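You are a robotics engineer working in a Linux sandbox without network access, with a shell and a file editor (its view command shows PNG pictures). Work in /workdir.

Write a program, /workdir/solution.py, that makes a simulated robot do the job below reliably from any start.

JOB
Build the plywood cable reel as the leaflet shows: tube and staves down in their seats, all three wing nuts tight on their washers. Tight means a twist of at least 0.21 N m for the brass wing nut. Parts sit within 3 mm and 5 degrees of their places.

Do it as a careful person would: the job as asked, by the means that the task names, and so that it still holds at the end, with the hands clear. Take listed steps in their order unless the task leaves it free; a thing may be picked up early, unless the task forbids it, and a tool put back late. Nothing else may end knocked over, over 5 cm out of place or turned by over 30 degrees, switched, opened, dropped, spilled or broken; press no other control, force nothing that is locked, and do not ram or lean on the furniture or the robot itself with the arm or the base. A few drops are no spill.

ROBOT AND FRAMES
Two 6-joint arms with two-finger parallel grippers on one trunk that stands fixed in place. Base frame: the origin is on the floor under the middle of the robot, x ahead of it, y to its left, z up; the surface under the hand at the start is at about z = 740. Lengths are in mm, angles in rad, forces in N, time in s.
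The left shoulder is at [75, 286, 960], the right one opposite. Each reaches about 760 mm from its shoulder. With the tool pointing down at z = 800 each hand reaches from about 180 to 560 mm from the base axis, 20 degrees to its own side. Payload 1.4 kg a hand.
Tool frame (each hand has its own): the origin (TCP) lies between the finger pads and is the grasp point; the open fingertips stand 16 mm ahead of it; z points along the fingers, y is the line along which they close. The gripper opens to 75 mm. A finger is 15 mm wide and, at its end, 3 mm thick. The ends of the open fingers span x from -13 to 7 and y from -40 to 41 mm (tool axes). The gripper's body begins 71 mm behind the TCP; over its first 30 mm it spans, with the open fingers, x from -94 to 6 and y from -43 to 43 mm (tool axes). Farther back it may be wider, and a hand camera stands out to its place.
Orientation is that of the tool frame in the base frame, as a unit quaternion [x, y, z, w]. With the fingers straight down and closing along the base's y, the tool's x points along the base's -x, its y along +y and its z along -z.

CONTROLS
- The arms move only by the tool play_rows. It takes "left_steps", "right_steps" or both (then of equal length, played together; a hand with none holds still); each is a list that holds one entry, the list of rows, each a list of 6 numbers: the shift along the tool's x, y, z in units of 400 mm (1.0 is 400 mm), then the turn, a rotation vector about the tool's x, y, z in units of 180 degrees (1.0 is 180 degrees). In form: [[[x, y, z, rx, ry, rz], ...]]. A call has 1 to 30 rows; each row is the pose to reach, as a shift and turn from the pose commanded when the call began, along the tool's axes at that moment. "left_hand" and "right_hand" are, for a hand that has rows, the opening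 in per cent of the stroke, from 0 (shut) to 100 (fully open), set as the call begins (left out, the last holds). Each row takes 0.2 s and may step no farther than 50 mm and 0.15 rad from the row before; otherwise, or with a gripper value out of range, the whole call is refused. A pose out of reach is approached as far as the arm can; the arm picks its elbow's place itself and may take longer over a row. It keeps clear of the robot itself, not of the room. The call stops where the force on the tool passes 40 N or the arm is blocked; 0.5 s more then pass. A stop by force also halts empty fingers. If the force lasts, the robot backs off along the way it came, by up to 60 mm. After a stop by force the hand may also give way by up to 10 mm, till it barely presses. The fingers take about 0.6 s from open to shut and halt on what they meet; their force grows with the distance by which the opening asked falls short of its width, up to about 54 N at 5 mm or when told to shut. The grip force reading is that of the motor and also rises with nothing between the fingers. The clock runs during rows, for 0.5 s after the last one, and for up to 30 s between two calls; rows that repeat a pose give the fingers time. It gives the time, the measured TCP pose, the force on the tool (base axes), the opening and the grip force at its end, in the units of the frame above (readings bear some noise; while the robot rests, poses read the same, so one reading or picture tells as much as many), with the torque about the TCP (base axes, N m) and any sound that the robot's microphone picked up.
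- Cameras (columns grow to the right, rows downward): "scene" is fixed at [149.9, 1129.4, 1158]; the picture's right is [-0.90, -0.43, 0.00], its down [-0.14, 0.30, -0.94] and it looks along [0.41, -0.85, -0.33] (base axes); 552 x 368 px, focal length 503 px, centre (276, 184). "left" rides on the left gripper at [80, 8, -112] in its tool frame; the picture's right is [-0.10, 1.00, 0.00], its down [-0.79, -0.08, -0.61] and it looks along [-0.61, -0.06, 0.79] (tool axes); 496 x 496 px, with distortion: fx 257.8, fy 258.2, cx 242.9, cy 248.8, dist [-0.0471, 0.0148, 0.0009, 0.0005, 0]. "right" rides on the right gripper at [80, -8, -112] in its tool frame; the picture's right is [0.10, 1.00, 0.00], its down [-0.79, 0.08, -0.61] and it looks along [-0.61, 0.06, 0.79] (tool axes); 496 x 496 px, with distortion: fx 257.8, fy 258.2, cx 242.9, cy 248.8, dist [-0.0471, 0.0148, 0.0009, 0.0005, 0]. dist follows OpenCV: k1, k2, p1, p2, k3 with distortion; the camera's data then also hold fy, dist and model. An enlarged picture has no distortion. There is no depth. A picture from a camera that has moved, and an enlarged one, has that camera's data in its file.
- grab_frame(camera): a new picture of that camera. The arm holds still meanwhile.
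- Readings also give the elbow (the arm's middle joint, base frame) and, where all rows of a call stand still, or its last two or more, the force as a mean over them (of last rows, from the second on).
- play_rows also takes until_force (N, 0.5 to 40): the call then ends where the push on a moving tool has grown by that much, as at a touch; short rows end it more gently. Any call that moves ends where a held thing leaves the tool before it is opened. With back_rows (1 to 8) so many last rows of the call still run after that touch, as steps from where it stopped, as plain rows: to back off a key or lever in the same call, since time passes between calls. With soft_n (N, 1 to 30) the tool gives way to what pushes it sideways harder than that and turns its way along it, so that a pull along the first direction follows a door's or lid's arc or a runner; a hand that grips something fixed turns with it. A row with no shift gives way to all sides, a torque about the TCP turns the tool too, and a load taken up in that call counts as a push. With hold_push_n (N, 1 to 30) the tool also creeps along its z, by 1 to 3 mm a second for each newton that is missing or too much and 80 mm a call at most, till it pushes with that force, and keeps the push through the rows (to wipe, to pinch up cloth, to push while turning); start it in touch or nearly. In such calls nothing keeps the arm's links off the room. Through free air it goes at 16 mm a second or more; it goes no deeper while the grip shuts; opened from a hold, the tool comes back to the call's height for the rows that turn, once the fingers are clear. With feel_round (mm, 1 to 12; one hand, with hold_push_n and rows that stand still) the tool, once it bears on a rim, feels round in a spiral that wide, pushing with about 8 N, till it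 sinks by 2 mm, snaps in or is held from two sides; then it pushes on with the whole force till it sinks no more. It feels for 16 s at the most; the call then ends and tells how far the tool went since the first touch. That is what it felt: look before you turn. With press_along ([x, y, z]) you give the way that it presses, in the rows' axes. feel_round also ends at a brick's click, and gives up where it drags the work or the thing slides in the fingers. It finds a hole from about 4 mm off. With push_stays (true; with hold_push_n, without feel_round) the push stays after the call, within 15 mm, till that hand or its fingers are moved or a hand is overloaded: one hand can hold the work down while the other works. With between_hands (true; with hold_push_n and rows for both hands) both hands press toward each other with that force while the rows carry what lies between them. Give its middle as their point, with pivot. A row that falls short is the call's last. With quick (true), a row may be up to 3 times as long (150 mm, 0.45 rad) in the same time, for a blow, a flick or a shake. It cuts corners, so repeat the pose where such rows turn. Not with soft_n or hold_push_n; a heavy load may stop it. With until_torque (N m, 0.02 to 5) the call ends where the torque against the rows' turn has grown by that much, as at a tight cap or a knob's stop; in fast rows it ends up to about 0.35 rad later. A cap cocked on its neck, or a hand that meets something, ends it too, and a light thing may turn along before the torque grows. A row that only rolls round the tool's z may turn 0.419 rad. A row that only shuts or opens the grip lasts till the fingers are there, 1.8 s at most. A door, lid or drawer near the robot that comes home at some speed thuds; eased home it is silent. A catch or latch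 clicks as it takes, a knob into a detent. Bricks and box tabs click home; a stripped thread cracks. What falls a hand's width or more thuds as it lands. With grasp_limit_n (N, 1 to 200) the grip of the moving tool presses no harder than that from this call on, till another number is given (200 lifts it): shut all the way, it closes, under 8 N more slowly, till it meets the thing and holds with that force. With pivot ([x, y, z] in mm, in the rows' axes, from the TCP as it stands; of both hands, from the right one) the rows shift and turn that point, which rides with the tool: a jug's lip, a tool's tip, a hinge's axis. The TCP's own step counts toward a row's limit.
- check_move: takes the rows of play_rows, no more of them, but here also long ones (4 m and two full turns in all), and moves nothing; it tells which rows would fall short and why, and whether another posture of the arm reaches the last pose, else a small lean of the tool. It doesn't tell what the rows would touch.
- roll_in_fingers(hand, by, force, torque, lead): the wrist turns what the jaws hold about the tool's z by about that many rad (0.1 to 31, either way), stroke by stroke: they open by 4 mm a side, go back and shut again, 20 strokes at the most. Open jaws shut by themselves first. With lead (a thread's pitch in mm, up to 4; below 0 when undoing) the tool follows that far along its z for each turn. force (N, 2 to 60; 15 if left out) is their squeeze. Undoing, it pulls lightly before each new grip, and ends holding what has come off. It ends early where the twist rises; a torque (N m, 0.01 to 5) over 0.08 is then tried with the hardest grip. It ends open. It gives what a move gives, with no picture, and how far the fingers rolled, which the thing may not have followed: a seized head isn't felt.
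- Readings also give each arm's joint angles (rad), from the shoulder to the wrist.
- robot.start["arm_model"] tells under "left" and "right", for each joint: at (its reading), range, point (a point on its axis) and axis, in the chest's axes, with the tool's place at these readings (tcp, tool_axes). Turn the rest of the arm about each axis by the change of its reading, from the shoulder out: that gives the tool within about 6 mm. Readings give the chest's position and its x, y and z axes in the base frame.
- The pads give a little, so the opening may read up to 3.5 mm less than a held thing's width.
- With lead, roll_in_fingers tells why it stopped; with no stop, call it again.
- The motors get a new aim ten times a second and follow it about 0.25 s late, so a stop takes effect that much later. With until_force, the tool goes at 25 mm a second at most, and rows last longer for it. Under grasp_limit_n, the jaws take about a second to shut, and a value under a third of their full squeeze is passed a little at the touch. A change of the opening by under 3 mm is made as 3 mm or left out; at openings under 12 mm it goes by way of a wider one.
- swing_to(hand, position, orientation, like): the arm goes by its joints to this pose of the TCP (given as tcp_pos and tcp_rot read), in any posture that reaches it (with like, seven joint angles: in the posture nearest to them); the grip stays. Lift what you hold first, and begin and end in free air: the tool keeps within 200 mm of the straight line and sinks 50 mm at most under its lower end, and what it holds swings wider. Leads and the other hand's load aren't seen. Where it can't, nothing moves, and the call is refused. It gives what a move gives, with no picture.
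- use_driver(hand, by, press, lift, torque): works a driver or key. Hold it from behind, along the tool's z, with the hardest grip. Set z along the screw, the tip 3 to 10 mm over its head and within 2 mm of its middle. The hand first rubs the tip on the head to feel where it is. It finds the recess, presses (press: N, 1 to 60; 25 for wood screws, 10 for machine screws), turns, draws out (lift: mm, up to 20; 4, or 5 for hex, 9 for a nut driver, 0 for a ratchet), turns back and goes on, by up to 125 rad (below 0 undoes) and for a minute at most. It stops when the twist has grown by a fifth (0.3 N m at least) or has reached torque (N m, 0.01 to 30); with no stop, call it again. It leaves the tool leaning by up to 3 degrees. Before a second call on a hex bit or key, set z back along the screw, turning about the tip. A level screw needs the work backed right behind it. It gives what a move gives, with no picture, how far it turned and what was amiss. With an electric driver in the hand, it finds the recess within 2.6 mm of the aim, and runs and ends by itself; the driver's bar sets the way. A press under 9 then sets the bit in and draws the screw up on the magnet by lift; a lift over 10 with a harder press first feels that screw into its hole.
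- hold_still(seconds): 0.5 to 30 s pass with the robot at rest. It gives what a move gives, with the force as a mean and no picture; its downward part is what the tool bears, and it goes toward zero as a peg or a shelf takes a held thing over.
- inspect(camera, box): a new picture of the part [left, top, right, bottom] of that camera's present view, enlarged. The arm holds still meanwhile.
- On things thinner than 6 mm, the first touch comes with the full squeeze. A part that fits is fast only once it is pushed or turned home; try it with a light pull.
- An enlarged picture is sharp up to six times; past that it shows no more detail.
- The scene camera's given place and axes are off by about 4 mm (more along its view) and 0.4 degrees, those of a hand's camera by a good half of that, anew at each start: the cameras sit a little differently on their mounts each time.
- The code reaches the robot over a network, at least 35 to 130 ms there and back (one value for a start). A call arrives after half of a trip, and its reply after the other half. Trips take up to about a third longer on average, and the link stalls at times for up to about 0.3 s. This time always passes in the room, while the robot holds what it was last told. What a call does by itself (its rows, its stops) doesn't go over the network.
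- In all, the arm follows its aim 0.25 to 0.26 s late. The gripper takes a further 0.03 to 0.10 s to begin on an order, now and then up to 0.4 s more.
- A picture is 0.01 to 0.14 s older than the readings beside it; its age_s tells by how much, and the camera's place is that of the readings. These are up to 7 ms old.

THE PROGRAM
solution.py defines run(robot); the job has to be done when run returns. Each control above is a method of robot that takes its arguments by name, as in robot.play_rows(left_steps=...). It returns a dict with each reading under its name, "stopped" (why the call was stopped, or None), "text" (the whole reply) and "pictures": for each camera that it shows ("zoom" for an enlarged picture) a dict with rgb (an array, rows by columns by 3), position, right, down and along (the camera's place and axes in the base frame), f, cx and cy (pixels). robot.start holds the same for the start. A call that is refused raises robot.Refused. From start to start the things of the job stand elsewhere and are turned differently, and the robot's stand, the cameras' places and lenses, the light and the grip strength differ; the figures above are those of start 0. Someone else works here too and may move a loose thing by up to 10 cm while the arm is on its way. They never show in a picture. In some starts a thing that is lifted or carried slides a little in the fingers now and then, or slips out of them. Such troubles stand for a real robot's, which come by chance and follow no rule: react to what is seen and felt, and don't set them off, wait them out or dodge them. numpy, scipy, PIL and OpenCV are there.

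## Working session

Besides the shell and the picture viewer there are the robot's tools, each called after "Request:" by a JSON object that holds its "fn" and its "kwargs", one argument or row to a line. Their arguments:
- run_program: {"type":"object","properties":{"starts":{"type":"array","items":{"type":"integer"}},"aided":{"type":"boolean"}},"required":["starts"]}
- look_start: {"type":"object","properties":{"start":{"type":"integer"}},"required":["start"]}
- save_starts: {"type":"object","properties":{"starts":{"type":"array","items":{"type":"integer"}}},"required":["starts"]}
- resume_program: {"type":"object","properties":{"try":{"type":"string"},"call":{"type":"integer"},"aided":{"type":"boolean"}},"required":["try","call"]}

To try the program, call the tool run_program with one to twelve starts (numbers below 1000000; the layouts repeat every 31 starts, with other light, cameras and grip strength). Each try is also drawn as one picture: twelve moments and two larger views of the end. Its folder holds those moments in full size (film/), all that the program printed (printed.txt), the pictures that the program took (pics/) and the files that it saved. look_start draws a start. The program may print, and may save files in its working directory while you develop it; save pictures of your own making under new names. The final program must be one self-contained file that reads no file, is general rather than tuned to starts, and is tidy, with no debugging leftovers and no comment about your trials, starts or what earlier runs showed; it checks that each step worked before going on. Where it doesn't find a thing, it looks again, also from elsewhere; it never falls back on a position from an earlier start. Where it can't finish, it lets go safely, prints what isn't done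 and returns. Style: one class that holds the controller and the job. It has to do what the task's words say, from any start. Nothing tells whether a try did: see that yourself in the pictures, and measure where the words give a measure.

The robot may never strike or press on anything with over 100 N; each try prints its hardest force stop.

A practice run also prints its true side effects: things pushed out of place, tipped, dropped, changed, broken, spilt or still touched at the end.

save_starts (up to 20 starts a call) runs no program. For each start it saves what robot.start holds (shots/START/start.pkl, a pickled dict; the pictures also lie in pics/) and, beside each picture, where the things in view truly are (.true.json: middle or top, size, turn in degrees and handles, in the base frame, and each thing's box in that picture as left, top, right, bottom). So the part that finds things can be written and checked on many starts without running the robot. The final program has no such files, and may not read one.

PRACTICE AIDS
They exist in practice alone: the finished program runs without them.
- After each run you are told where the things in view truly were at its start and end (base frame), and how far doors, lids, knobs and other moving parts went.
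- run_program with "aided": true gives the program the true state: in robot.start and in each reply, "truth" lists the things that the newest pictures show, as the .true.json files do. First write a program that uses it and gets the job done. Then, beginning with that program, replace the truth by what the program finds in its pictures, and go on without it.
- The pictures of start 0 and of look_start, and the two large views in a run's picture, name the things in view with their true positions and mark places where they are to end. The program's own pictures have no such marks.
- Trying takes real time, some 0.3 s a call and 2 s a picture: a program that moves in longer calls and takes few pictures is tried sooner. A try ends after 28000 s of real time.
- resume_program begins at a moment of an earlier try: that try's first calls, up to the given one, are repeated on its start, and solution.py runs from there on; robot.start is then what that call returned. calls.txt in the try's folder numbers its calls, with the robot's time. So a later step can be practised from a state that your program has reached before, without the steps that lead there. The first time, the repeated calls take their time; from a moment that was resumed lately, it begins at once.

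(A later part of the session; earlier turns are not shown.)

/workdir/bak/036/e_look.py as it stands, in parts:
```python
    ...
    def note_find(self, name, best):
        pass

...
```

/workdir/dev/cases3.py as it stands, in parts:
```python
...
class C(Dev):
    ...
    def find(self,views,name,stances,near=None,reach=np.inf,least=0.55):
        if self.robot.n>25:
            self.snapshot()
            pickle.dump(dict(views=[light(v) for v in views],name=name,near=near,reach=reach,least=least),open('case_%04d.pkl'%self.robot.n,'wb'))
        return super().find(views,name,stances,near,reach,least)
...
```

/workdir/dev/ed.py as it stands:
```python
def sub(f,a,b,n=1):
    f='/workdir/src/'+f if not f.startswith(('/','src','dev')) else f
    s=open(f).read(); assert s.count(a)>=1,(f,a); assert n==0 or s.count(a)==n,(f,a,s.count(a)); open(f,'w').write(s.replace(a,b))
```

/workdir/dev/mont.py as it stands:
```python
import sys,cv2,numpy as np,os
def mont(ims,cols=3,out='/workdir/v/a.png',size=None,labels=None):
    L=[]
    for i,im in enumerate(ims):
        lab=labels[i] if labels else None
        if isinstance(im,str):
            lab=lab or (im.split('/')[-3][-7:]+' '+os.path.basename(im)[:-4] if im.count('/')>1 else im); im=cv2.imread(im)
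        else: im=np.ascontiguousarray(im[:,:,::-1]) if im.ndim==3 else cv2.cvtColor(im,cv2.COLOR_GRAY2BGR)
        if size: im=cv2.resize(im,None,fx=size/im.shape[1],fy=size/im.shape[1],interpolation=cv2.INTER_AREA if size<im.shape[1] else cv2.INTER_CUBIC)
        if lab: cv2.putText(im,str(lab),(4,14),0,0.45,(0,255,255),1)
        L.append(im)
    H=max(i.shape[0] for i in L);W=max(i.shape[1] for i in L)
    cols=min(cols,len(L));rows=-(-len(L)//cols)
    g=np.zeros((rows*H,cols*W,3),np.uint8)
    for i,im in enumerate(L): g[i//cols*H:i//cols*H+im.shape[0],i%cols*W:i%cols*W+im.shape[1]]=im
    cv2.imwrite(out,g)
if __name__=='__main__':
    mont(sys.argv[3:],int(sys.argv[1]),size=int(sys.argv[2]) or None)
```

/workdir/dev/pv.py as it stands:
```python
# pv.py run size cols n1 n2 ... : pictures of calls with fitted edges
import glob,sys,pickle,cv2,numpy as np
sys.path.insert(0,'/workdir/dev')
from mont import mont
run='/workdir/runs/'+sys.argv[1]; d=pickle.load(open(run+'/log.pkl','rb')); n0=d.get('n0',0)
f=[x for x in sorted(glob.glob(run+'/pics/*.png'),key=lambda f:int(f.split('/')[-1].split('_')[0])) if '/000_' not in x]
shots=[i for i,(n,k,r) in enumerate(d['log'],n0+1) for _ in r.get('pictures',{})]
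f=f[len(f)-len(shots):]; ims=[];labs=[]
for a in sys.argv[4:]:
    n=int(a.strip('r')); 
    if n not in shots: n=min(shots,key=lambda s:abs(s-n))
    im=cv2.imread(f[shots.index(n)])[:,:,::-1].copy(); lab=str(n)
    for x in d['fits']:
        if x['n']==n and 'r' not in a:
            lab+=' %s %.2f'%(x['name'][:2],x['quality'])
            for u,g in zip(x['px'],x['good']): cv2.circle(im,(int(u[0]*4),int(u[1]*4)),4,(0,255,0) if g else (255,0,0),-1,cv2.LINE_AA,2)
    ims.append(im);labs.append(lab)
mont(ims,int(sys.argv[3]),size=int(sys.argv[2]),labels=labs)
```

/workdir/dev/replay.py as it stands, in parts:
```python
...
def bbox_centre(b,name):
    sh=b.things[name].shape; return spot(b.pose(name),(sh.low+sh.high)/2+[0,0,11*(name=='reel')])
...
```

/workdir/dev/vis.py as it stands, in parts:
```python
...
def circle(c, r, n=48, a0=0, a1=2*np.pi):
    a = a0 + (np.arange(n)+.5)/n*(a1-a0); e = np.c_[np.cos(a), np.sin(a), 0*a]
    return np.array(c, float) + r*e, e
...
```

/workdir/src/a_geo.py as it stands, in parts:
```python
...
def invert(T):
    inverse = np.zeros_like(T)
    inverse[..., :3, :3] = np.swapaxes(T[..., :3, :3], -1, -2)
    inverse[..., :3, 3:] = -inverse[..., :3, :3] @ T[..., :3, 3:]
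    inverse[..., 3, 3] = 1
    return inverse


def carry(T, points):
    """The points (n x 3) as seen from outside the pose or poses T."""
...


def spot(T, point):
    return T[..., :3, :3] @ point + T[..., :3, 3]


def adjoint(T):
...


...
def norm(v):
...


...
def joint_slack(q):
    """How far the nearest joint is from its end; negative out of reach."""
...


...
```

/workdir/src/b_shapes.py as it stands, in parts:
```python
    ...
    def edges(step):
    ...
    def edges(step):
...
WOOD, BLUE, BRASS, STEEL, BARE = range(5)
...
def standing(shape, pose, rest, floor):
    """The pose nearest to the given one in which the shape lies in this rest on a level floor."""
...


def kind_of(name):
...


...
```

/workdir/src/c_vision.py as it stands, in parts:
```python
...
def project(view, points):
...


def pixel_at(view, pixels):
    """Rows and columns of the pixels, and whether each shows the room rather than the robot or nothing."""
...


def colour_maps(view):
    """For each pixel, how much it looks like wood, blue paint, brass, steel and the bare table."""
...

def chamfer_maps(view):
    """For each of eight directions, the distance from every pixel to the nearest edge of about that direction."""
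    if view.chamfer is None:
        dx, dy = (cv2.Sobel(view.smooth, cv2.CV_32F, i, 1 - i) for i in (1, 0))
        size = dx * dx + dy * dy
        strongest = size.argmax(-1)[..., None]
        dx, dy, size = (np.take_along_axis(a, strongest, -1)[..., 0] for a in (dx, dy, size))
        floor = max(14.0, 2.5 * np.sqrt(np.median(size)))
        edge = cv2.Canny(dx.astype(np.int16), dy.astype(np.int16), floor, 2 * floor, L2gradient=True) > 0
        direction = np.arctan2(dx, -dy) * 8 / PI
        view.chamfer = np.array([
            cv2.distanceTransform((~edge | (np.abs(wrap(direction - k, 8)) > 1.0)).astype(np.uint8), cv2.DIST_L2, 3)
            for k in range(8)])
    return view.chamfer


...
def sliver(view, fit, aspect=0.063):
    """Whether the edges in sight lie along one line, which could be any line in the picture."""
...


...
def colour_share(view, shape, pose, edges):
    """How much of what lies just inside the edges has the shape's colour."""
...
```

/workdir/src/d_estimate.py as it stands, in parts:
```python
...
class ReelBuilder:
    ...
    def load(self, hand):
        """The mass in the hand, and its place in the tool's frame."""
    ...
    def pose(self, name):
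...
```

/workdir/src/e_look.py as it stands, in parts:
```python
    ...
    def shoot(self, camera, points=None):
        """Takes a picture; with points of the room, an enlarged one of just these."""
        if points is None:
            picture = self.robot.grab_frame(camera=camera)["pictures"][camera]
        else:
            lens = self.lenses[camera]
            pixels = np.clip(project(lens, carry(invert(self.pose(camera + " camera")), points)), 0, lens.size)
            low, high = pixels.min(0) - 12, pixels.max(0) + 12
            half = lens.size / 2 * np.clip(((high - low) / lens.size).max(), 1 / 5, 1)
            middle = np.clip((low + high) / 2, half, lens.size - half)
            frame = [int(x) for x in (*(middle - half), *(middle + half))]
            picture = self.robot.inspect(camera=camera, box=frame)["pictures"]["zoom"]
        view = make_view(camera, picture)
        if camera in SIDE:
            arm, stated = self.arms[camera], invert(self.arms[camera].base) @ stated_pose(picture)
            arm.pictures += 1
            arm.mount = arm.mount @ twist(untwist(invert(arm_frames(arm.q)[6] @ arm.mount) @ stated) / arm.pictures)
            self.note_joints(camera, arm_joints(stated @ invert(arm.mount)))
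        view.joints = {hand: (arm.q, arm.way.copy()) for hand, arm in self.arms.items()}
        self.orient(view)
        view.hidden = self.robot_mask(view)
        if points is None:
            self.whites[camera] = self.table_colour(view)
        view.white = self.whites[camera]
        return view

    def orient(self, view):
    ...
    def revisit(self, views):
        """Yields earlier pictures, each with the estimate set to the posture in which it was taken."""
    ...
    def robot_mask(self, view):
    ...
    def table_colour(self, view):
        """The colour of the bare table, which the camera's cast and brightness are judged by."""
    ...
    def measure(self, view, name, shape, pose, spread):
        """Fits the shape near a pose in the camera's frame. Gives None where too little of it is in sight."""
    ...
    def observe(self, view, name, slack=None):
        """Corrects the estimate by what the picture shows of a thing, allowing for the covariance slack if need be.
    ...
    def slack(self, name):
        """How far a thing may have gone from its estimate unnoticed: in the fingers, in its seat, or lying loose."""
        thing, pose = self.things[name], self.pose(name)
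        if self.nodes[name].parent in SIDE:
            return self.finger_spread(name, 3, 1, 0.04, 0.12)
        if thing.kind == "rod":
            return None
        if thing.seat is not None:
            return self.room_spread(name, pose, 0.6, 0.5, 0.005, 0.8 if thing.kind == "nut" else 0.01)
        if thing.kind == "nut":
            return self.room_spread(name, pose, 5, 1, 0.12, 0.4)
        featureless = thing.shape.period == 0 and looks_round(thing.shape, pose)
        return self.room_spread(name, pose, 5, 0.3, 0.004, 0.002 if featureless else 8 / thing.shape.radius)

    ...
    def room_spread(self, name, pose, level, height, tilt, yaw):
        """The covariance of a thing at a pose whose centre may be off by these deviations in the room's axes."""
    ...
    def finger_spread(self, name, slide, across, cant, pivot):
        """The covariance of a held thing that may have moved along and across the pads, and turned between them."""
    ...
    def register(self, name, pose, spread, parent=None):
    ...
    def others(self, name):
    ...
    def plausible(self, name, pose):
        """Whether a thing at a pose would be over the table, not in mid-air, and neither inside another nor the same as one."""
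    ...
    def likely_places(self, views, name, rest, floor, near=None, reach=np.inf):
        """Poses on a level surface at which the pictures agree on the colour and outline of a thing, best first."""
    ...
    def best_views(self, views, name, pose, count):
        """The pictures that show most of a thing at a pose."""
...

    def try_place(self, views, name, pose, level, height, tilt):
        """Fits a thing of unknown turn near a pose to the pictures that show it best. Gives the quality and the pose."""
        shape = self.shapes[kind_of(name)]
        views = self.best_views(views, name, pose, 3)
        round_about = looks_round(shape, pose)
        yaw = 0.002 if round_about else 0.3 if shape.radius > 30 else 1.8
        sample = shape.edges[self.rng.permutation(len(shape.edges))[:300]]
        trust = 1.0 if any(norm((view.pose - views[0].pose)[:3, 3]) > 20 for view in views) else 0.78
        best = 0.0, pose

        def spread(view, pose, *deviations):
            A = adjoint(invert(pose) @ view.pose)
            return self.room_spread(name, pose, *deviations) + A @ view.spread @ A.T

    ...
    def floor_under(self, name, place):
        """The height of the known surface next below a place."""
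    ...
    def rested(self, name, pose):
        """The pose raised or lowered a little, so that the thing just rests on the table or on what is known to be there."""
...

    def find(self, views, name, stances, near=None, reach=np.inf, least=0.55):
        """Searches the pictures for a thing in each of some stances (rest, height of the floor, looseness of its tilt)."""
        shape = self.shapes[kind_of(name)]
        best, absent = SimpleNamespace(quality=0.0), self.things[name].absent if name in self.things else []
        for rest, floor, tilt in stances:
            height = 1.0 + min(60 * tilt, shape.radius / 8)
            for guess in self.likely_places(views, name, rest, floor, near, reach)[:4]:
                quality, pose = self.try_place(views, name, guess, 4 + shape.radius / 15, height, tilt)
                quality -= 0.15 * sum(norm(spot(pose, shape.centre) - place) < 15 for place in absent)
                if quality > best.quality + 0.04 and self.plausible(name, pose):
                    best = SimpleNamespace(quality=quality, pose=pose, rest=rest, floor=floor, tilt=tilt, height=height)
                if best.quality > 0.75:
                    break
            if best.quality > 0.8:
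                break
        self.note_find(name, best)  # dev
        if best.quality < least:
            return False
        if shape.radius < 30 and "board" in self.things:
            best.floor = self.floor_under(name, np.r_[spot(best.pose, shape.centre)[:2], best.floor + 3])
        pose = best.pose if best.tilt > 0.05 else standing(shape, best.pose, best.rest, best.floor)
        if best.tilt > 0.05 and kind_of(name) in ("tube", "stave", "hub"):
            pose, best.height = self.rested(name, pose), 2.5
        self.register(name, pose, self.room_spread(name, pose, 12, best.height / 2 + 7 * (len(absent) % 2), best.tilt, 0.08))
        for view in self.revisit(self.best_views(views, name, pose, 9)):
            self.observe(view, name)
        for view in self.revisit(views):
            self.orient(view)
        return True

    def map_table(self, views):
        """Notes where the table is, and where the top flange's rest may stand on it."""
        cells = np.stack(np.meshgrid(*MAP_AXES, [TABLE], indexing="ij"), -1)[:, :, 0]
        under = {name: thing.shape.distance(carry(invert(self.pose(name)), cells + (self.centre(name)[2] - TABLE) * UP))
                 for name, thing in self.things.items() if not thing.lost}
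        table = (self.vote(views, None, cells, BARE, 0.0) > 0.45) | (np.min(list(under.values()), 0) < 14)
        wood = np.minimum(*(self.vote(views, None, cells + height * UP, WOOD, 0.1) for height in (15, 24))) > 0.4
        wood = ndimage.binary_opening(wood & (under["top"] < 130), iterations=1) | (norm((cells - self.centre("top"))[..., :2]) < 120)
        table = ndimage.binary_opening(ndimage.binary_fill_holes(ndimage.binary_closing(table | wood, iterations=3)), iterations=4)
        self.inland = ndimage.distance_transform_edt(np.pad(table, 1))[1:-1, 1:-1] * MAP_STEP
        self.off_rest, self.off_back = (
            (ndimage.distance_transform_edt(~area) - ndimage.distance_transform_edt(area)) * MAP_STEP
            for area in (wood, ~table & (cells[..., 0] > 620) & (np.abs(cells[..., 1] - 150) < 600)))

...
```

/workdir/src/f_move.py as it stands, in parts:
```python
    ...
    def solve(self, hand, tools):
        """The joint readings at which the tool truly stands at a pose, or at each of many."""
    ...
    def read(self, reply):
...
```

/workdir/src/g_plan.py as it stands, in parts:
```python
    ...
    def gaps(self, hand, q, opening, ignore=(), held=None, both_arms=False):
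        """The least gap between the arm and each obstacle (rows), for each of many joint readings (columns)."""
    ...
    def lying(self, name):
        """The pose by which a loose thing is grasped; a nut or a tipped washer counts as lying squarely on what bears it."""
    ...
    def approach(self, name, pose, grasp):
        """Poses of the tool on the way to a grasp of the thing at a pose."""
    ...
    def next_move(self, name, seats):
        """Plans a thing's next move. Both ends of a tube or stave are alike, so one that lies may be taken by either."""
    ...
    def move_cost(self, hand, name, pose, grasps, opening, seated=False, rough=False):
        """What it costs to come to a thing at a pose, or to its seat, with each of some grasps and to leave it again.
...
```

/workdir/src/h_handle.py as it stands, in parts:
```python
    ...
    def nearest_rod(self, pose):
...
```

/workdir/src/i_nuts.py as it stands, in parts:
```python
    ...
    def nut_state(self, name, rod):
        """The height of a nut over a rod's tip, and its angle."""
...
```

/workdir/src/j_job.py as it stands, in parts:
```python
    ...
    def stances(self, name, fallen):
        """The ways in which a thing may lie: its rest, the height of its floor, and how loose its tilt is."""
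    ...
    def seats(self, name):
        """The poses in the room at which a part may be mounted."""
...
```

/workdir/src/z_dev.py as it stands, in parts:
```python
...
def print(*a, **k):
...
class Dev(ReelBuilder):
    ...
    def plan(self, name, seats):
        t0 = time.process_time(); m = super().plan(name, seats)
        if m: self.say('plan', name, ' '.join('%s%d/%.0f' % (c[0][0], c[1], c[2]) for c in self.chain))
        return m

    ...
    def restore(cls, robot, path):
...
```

View /workdir/v/a.png

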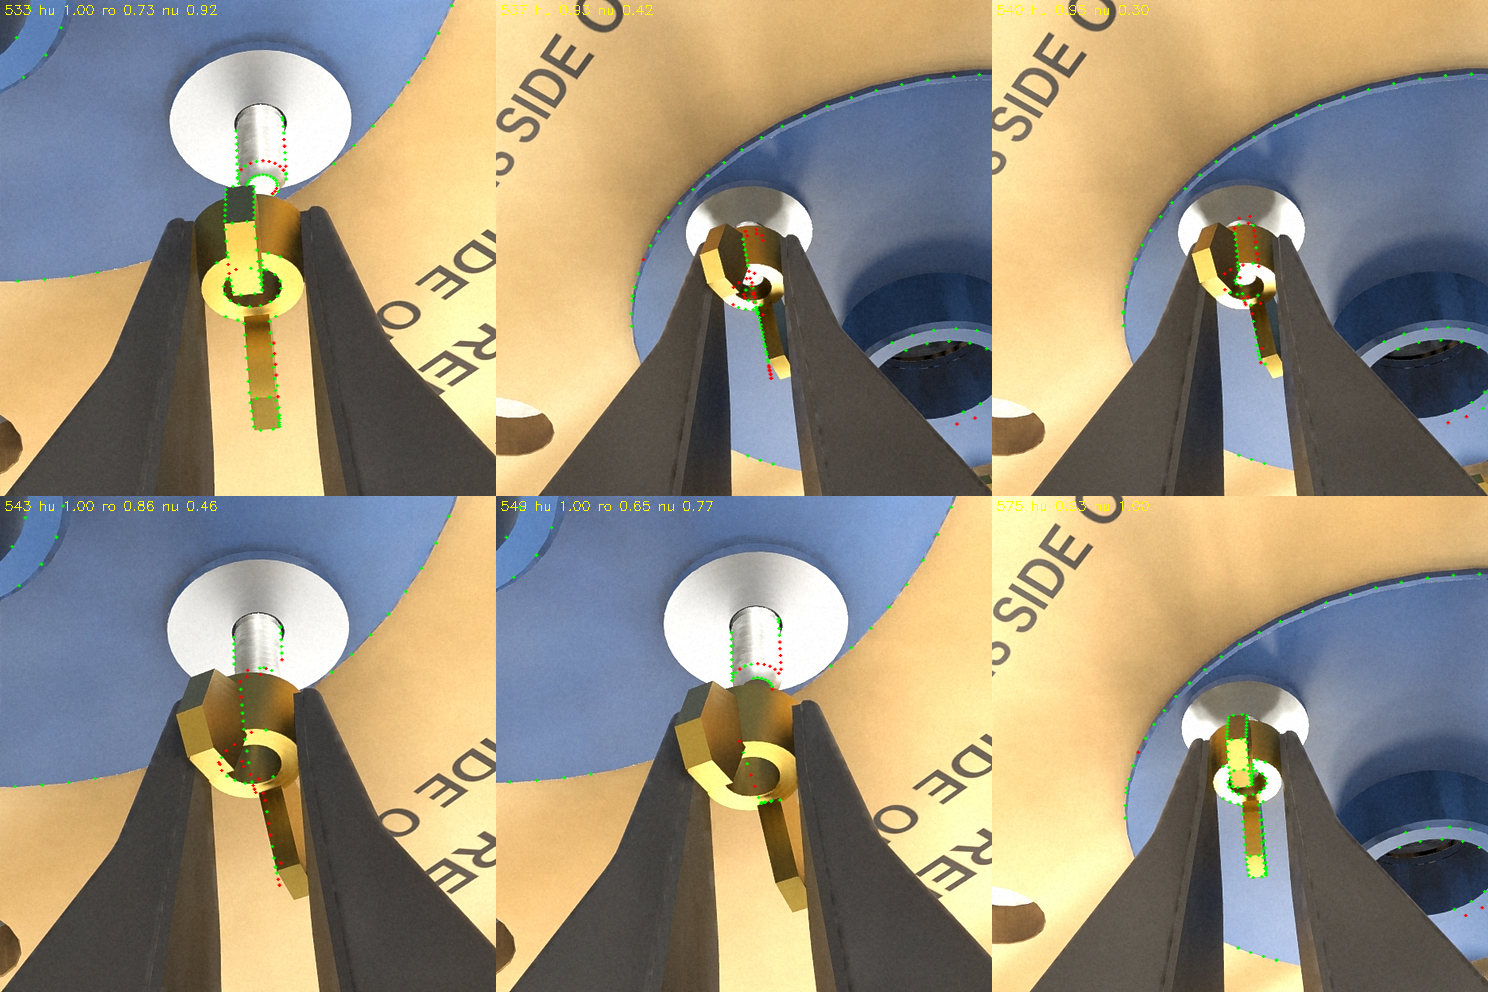

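```bash
cd /workdir; sleep 100; ls /tmp/rp_037_start62/case* /tmp/rp_037_start68/case* | xargs -n1 basename | tr '\n' ' '; cat /tmp/c1.txt /tmp/c2.txt | cut -c1-100 | tail; grep -n "TINTS" -B3 -A3 src/b_shapes.py | head -30
```

```text
case_0036.pkl case_0388.pkl case_0396.pkl case_0398.pkl case_0402.pkl case_0413.pkl case_0417.pkl case_0437.pkl case_0444.pkl case_0448.pkl case_0265.pkl case_0274.pkl case_0291.pkl case_0301.pkl case_0309.pkl case_0317.pkl case_0321.pkl case_0341.pkl case_0640.pkl    TEXT 263 left hand out of reach, approached as far as the arm can: row 1 (row 1: the arm would me
the nut 1 is not where it was
   STOP 283 stopped in row 7 (left hand): the held thing left the tool; the commanded pose is now th
the move was cut short: stopped in row 7 (left hand): the held thing left the tool; the commanded po
the nut 1 is not where it was
   TEXT 351 right hand out of reach, approached as far as the arm can: row 4 (row 4: the arm would m
123-NUT_LEAN = 0.26
124-ROD_PLACES = polar(48.0, THIRDS + PI / 3)
125-WOOD, BLUE, BRASS, STEEL, BARE = range(5)
126:TINTS = np.array([[1, 0, -0.5], [-1, 0, 1], [0.5, 0.5, -0.8], [0.2, 0.2, 0.6]])
127-
128-
129-def pinch(point, heading, lean, width, spare, cost=0.0, by_tips=False, floor=False, rest=EYE, final=True):
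```

```bash
cd /workdir; cat > dev/cs.py <<'EOF'
exec(open('/workdir/dev/replay.py').read()); print=_print
class R: n=0; t=0
def case(run,n):
    d='/tmp/rp_%s/'%run
    b=Dev.restore(R(),d+'snap_%04d.pkl'%n); c=pickle.load(open(d+'case_%04d.pkl'%n,'rb')); b.say=lambda *a:0
    for v in c['views']: v.smooth=cv2.GaussianBlur(v.rgb.astype(np.float32),(0,0),0.7)
    return b,c
def show(v,fit,pad=25,size=330):
    px=project(v,carry(fit.pose,fit.edges[:,0])); c=px.mean(0); h=np.ptp(px,axis=0).max()/2+pad*np.ptp(px,axis=0).max()/100; k=size/(2*h)
    M=np.array([[k,0,size/2-k*c[0]],[0,k,size/2-k*c[1]]]); im=cv2.warpAffine(v.rgb,M,(size,size),flags=cv2.INTER_CUBIC)
    br=cv2.warpAffine((colour_maps(v)[BRASS]*255).astype(np.uint8),M,(size,size))
    for u,g in zip(px@M[:,:2].T+M[:,2],fit.good): cv2.circle(im,(int(u[0]*4),int(u[1]*4)),5,(0,255,0) if g else (255,0,0),-1,cv2.LINE_AA,2)
    return im,np.dstack([br]*3)
EOF
cat > /tmp/t1.py <<'EOF'
exec(open('/workdir/dev/cs.py').read())
ims=[];labs=[]
for n in (417,):
    b,c=case('037_start62',n); name=c['name']; sh=b.shapes['nut']
    best=[]
    b.note_find=lambda nm,x:best.append(x)
    b.find(c['views'],name,b.stances(name,True),c['near'],c['reach'],c['least']); x=best[0]; print(x.quality,x.pose[:3,3],x.floor,x.tilt)
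    for v in b.best_views(c['views'],name,x.pose,4):
        A=adjoint(invert(x.pose)@v.pose); sp=b.room_spread(name,x.pose,2.5,2.5,0.15,0.15)+A@v.spread@A.T
        fit=b.measure(v,name,sh,invert(v.pose)@x.pose,sp)
        print(v.f.__round__(),len(fit.edges),fit.good.mean().round(2),colour_share(v,sh,fit.pose,fit.edges).round(2),sliver(v,fit,.25),v.white,(v.pose@fit.pose)[:3,2:].T.round(2))
        ims+=show(v,fit); labs+=['%.2f'%fit.quality,'']
        r,cc,_=pixel_at(v,project(v,carry(fit.pose,sh.inside))); hsv=cv2.cvtColor((v.smooth/v.white).astype(np.float32)+.02,cv2.COLOR_RGB2HSV)
        print(np.percentile(hsv[r,cc],[10,50,90],axis=0).T.round(2).tolist()); r,cc,_=pixel_at(v,project(v,carry(fit.pose,sh.around))); print(np.percentile(hsv[r,cc],[30,50,70],axis=0).T.round(2).tolist())
mont(ims,4,size=330,labels=labs)
EOF
python3 /tmp/t1.py
```

```text
0.4411858049306002 [445.47 145.59 894.53] 884.6135223573611 0.04
812 105 0.93 0.74 False [98.76 97.72 92.3 ] [[ -0.05   0.99  -0.15]
 [447.37 144.31 892.55]]
[[35.26, 40.85, 43.58], [0.54, 0.65, 0.75], [1.38, 1.57, 2.1]]
[[35.8, 37.88, 41.32], [0.37, 0.42, 0.49], [1.9, 2.25, 2.44]]
772 93 0.72 0.57 False [83.03 78.82 73.72] [[ -0.15   0.98  -0.12]
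 [448.79 142.78 891.18]]
[[36.71, 38.75, 42.59], [0.45, 0.73, 0.8], [1.7, 2.26, 2.47]]
[[36.87, 38.95, 43.58], [0.36, 0.41, 0.45], [2.46, 2.71, 2.91]]
258 108 0.79 0.66 False [98.76 97.72 92.3 ] [[ -0.03   0.98  -0.17]
 [445.52 145.06 893.44]]
[[36.4, 40.66, 42.35], [0.56, 0.65, 0.73], [1.02, 1.29, 1.76]]
[[35.38, 36.3, 39.51], [0.4, 0.44, 0.48], [1.62, 1.94, 2.18]]
258 91 0.48 0.25 False [83.03 78.82 73.72] [[ -0.05   0.93  -0.38]
 [445.35 145.37 894.29]]
[[36.6, 39.47, 220.56], [0.19, 0.49, 0.7], [1.48, 1.94, 2.52]]
[[36.33, 37.01, 218.75], [0.39, 0.43, 0.47], [1.97, 2.06, 2.35]]
```

View /workdir/v/a.png

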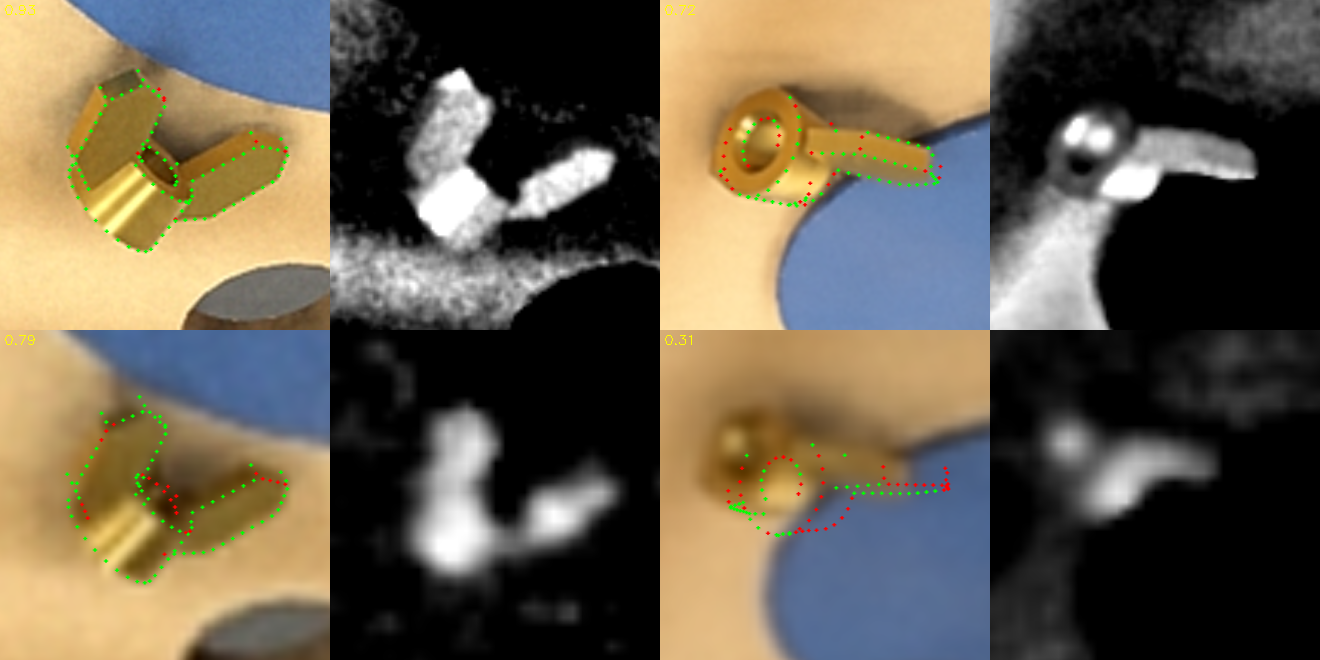

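```bash
cd /workdir; cat > /tmp/e5.py <<'EOF'
exec(open('/workdir/dev/ed.py').read())
s=open('/workdir/src/e_look.py').read()
a=s.index('    def find(self, views'); b=s.index('    def map_table')
s=s[:a]+'''    def best_place(self, views, name, stances, near, reach):
        """The pose that best explains the pictures, among some stances (rest, height of the floor, looseness of its tilt)."""
        shape, absent = self.shapes[kind_of(name)], self.things[name].absent if name in self.things else []
        best, results = SimpleNamespace(quality=0.0), []

        def consider(guess, rest, floor, level, tilt, yaw=None):
            nonlocal best
            height = 1.0 + min(60 * tilt, shape.radius / 8)
            quality, pose = self.try_place(views, name, guess, level, height, tilt, yaw)
            quality -= 0.15 * sum(norm(spot(pose, shape.centre) - place) < 15 for place in absent)
            if self.plausible(name, pose):
                results.append(SimpleNamespace(quality=quality, pose=pose, rest=rest, floor=floor, tilt=tilt, height=height))
                best = results[-1] if quality > best.quality + 0.04 else best

        for rest, floor, tilt in stances:
            for guess in self.likely_places(views, name, rest, floor, near, reach)[:4]:
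                consider(guess, rest, floor, 4 + shape.radius / 15, tilt)
                if best.quality > 0.75:
                    break
            if best.quality > 0.8:
                break
        if near is not None and kind_of(name) != "flange":
            for result in sorted(results, key=lambda result: -result.quality)[:3]:
                if best.quality < 0.75 and result.quality > 0.25:
                    consider(result.pose, result.rest, result.floor, 3, 0.2, 0.3)
        return best

    def find(self, views, name, stances, near=None, reach=np.inf, least=0.55):
        """Searches the pictures for a thing, within some reach of a place if one is given, and takes it into the estimate."""
        shape, best = self.shapes[kind_of(name)], self.best_place(views, name, stances, near, reach)
        self.note_find(name, best)  # dev
        if best.quality < least:
            return False
        if shape.radius < 30 and "board" in self.things:
            best.floor = self.floor_under(name, np.r_[spot(best.pose, shape.centre)[:2], best.floor + 3])
        pose = best.pose if best.tilt > 0.05 else standing(shape, best.pose, best.rest, best.floor)
        if best.tilt > 0.05 and kind_of(name) in ("tube", "stave", "hub"):
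            pose, best.height = self.rested(name, pose), 2.5
        misses = len(self.things[name].absent) if name in self.things else 0
        self.register(name, pose, self.room_spread(name, pose, 12, best.height / 2 + 7 * (misses % 2), best.tilt, 0.08))
        for view in self.revisit(self.best_views(views, name, pose, 9)):
            self.observe(view, name)
        for view in self.revisit(views):
            self.orient(view)
        return True

'''+s[b:]
open('/workdir/src/e_look.py','w').write(s)
sub('e_look.py','def try_place(self, views, name, pose, level, height, tilt):\n        """Fits a thing of unknown turn near a pose','def try_place(self, views, name, pose, level, height, tilt, yaw=None):\n        """Fits a thing, by default of unknown turn, near a pose')
sub('e_look.py','yaw = 0.002 if round_about else 0.3 if shape.radius > 30 else 1.8','yaw = 0.002 if round_about else yaw or (0.3 if shape.radius > 30 else 1.8)')
# black things close before the camera
sub('e_look.py','''        view.hidden = self.robot_mask(view)
        if points is None:
            self.whites[camera] = self.table_colour(view)
        view.white = self.whites[camera]
''','''        view.hidden = self.robot_mask(view)
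        if points is None:
            self.whites[camera] = self.table_colour(view)
        view.white = self.whites[camera]
        view.hidden |= blacked_out(view)
''')
sub('c_vision.py','''def chamfer_maps(view):''','''def blacked_out(view):
    """The pixels of any large black area, as where the robot's own body stands close before a camera."""
    areas = ndimage.label(ndimage.binary_opening((view.smooth / view.white).max(-1) < 0.15, iterations=4))[0]
    sizes = np.bincount(areas.ravel()) / areas.size
    return ndimage.binary_dilation((sizes > 0.1)[areas] & (areas > 0), iterations=6)


def chamfer_maps(view):''')
# a held nut may spin
sub('e_look.py','''            return self.finger_spread(name, 3, 1, 0.04, 0.12)
''','''            return self.finger_spread(name, 3, 1, 0.04, 0.12) + np.diag(np.eye(6)[5]) * 0.3 ** 2 * (thing.kind == "nut")
''')
EOF
python3 /tmp/e5.py; ls /tmp/rp_037_start62/case* | xargs -n1 basename | tr '\n' ' '; cat > /tmp/t2.py <<'EOF'
import sys; specs=sys.argv[1:]
exec(open('/workdir/dev/cs.py').read())
for spec in specs:
    run,n=spec.split('/'); b,c=case(run,int(n)); name=c['name']; t0=time.time()
    for v in c['views']: v.hidden|=blacked_out(v)
    ok=b.find(c['views'],name,b.stances(name,True),c['near'],c['reach'],c['least'])
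    print(spec,name,len(c['views']),ok,b.finds[-1][1],bbox_centre(b,name).round(1),np.degrees(np.arccos(b.pose(name)[2,2])).round(),'%.0fs'%(time.time()-t0),flush=True)
    if ok:
        try: b.next_move(name,b.seats(name)); print('   ',' '.join('%s%d/%.0f'%(x[0][0],x[1],x[2]) for x in b.chain))
        except Trouble as t: print('   ',t)
EOF
timeout 560 python3 /tmp/t2.py 037_start62/{36,413,417,437,444,448} 037_start68/{274,291,317,321}
```

```text
case_0036.pkl case_0388.pkl case_0396.pkl case_0398.pkl case_0402.pkl case_0413.pkl case_0417.pkl case_0437.pkl case_0444.pkl case_0448.pkl case_0468.pkl case_0475.pkl case_0479.pkl case_0499.pkl case_0533.pkl case_0534.pkl case_0537.pkl case_0540.pkl case_0543.pkl case_0544.pkl case_0545.pkl case_0546.pkl case_0549.pkl case_0550.pkl 037_start62/36 nut 2 4 True 0.86 [323.2 146.1 744.8] 113.0 1s
    no way to move the nut 2
037_start62/413 nut 2 4 True 0.69 [450.4 150.8 887.2] 98.0 9s
    l5/42 r2/21 l1/5
037_start62/417 nut 2 6 True 0.79 [448.8 151.8 889.1] 99.0 8s
    l3/48 l2/21 l1/5
037_start62/437 nut 2 19 True 0.78 [448.5 151.7 889.3] 99.0 15s
    l3/48 l2/21 l1/5
037_start62/444 nut 2 4 True 0.66 [448.  151.  889.7] 98.0 9s
    l3/48 l2/21 l1/5
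037_start62/448 nut 2 6 True 0.79 [448.1 150.9 889.9] 99.0 10s
    l3/48 l2/21 l1/5
037_start68/274 nut 1 4 True 0.7 [ 221.3 -122.6  746.2] 113.0 6s
    l20/48 r2/20 l1/5
037_start68/291 nut 1 4 True 0.74 [ 224.2 -109.4  744.7] 113.0 6s
    r4/40 r2/20 l1/5
037_start68/317 nut 1 4 False 0.57 [ 224.1 -110.2  745.3] 113.0 5s
037_start68/321 nut 1 6 False 0.6 [ 224.1 -110.2  745.3] 113.0 7s
```

```bash
cd /workdir; cat > /tmp/t3.py <<'EOF'
exec(open('/workdir/dev/cs.py').read())
ims=[];labs=[];n=0
for run in ('037_start62','037_start64','037_start66','037_start68'):
    snap=sorted(glob.glob('/workdir/runs/%s/snap_*'%run))[0]; W=pickle.load(open(snap,'rb'))['whites']; print(run,{k:v.round() for k,v in W.items()})
    for f in glob.glob('/workdir/runs/%s/pics/*.png'%run):
        rgb=cv2.imread(f)[:,:,::-1]; v=SimpleNamespace(smooth=cv2.GaussianBlur(rgb.astype(np.float32),(0,0),.7),white=np.maximum(W['left'],W['right'])); n+=1
        m=blacked_out(v)
        if m.any():
            im=rgb.copy(); im[m&~ndimage.binary_erosion(m,iterations=2)]=(255,0,0); ims.append(im); labs.append(run[-2:]+' '+f.split('/')[-1][:9])
print(n,len(ims)); mont(ims[:24],6,size=240,labels=labs[:24])
EOF
python3 /tmp/t3.py
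```

```text
037_start62 {'left': array([95., 93., 88.], dtype=float32), 'right': array([78., 74., 69.], dtype=float32), 'scene': array([75., 77., 74.], dtype=float32)}
037_start64 {'left': array([77., 76., 72.], dtype=float32), 'right': array([70., 67., 62.], dtype=float32), 'scene': array([94., 92., 88.], dtype=float32)}
037_start66 {'left': array([107., 102., 100.], dtype=float32), 'right': array([109., 103.,  98.], dtype=float32), 'scene': array([119., 114., 108.], dtype=float32)}
037_start68 {'left': array([65., 64., 64.], dtype=float32), 'right': array([96., 98., 97.], dtype=float32), 'scene': array([76., 75., 73.], dtype=float32)}
1024 3
```

View /workdir/v/a.png

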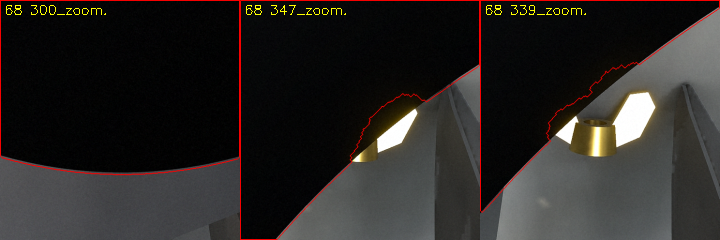

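```bash
cd /workdir; cat > /tmp/e6.py <<'EOF'
exec(open('/workdir/dev/ed.py').read())
s=open('/workdir/src/c_vision.py').read()
a=s.index('def blacked_out'); b=s.index('def chamfer_maps')
s=s[:a]+'''def blacked_out(view):
    """The pixels of any large black area, as where the robot's own body stands close before a camera."""
    black = ndimage.binary_opening((view.smooth / view.white).max(-1) < 0.15, iterations=4).astype(np.uint8)
    mask = np.zeros_like(black)
    for border in cv2.findContours(black, cv2.RETR_EXTERNAL, cv2.CHAIN_APPROX_SIMPLE)[0]:
        if cv2.contourArea(border) > 0.1 * black.size:
            cv2.fillConvexPoly(mask, cv2.convexHull(border), 1)
    return cv2.dilate(mask, np.ones((17, 17), np.uint8)) > 0


'''+s[b:]
open('/workdir/src/c_vision.py','w').write(s)
EOF
python3 /tmp/e6.py; cat > /tmp/t1.py <<'EOF'
exec(open('/workdir/dev/cs.py').read())
for n in (265,301,309):
    b,c=case('037_start68',n); v=c['views'][0]; v.hidden|=blacked_out(v); print(n,b.observe(v,'nut 1',b.slack('nut 1')),b.fits[-1]['quality'] if b.fits else None, v.pose[:3,3].round())
for n in (537,540,543,549):
    b,c=case('037_start62',n); v=c['views'][0]; b.observe(v,'hub',b.slack('hub')); print(n,b.observe(v,'nut 0',b.slack('nut 0')),b.fits[-1]['quality'],b.nut_state('nut 0',b.nearest_rod(b.pose('nut 0'))))
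b,c=case('037_start62',388); name='nut 2'; Q=b.lying(name); print(Q.round(2)); gs=b.shapes['nut'].grasps
labels=['guard','platform','trunk','table','rest','back']+[n for n in b.others(None) if n!=name]
for i,g in enumerate(gs[:54]):
    if Q[2,:3]@g.up>.97:
        cost=b.move_cost('left',name,Q[None],g.pose[None],g.opening,False,g.width is None)[0]
        if np.isfinite(cost) or g.width:
            tools=np.stack(b.approach(name,Q,g.pose[None]),1); q=b.solve('left',tools)[0]; sl=joint_slack(q).min()
            gp=b.gaps('left',q,g.opening,[name]).min(1) if sl>0 else np.zeros(1)
            if i<8 or cost<20: print(i,g.cost,cost.round(1),sl.round(2),[(labels[k],gp[k].round(1)) for k in np.argsort(gp)[:3]])
EOF
python3 /tmp/t1.py;  python3 dev/pv.py 037_start62 496 3 388 396 402
```

```text
265 None None [148. -78. 874.]
301 True 0.8336850075886167 [153. -61. 870.]
309 None None [152. -60. 871.]
537 True 0.9512195121951219 (np.float64(-5.279850338023266), np.float64(-0.9640162908713492))
540 True 0.8093240559101105 (np.float64(-5.182989827175334), np.float64(-0.9561413446351504))
543 True 0.9812403917312622 (np.float64(3.9845426813920994), np.float64(2.165625648046352))
549 True 0.9743589743589743 (np.float64(3.651619163829878), np.float64(2.16990930402778))
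[[ -0.06   0.99   0.13 322.57]
 [  0.39   0.14  -0.91 432.05]
 [ -0.92   0.    -0.39 748.46]
 [  0.     0.     0.     1.  ]]
2 1.0 inf 0.31 [('top', np.float64(-16.9)), ('table', np.float64(-0.4)), ('rest', np.float64(12.0))]
3 1.0 inf 0.23 [('top', np.float64(-5.4)), ('table', np.float64(-0.2)), ('rest', np.float64(9.0))]
4 1.0 inf 0.87 [('top', np.float64(-3.0)), ('table', np.float64(-0.4)), ('rest', np.float64(1.7))]
5 1.0 inf 0.84 [('top', np.float64(-15.9)), ('table', np.float64(-0.2)), ('rest', np.float64(2.7))]
6 15.0 5.3 0.09 [('table', np.float64(-0.1)), ('rest', np.float64(6.4)), ('top', np.float64(11.8))]
9 14.665063509461097 3.7 0.36 [('table', np.float64(-0.1)), ('rest', np.float64(5.4)), ('top', np.float64(20.8))]
10 14.665063509461097 4.9 0.16 [('table', np.float64(0.1)), ('rest', np.float64(4.0)), ('top', np.float64(43.4))]
12 13.75 3.2 0.63 [('table', np.float64(-0.1)), ('rest', np.float64(8.0)), ('top', np.float64(18.0))]
13 13.75 3.0 0.45 [('table', np.float64(0.1)), ('rest', np.float64(8.2)), ('top', np.float64(40.6))]
14 13.75 3.2 0.22 [('table', np.float64(0.1)), ('rest', np.float64(9.4)), ('guard', np.float64(44.4))]
15 12.5 3.6 0.76 [('table', np.float64(-0.1)), ('rest', np.float64(5.6)), ('top', np.float64(12.3))]
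16 12.5 3.3 0.66 [('table', np.float64(0.1)), ('rest', np.float64(6.5)), ('guard', np.float64(27.8))]
17 12.5 2.9 0.58 [('table', np.float64(0.1)), ('rest', np.float64(10.6)), ('guard', np.float64(11.7))]
18 11.25 4.1 0.73 [('table', np.float64(-0.1)), ('rest', np.float64(4.1)), ('top', np.float64(12.3))]
19 11.25 3.6 0.56 [('table', np.float64(0.1)), ('guard', np.float64(6.1)), ('rest', np.float64(7.8))]
21 10.334936490538903 3.3 0.71 [('table', np.float64(-0.1)), ('rest', np.float64(7.2)), ('top', np.float64(18.0))]
24 10.0 3.1 0.69 [('table', np.float64(-0.1)), ('rest', np.float64(9.7)), ('guard', np.float64(21.1))]
27 10.334936490538903 3.1 0.69 [('table', np.float64(-0.1)), ('rest', np.float64(16.8)), ('guard', np.float64(25.9))]
30 11.249999999999998 3.1 0.69 [('table', np.float64(-0.1)), ('rest', np.float64(19.8)), ('top', np.float64(36.0))]
31 11.249999999999998 2.9 0.42 [('table', np.float64(0.1)), ('guard', np.float64(13.8)), ('rest', np.float64(25.7))]
33 12.5 3.1 0.7 [('table', np.float64(-0.1)), ('rest', np.float64(14.1)), ('top', np.float64(31.5))]
34 12.5 2.9 0.47 [('table', np.float64(0.1)), ('rest', np.float64(21.5)), ('top', np.float64(23.3))]
35 12.5 3.0 0.26 [('table', np.float64(0.1)), ('top', np.float64(20.4)), ('guard', np.float64(26.9))]
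36 13.75 3.2 0.72 [('table', np.float64(-0.1)), ('rest', np.float64(8.1)), ('top', np.float64(25.5))]
37 13.75 2.9 0.54 [('table', np.float64(0.1)), ('top', np.float64(13.5)), ('rest', np.float64(15.3))]
38 13.75 6.1 0.4 [('top', np.float64(-0.3)), ('table', np.float64(0.1)), ('rest', np.float64(24.2))]
```

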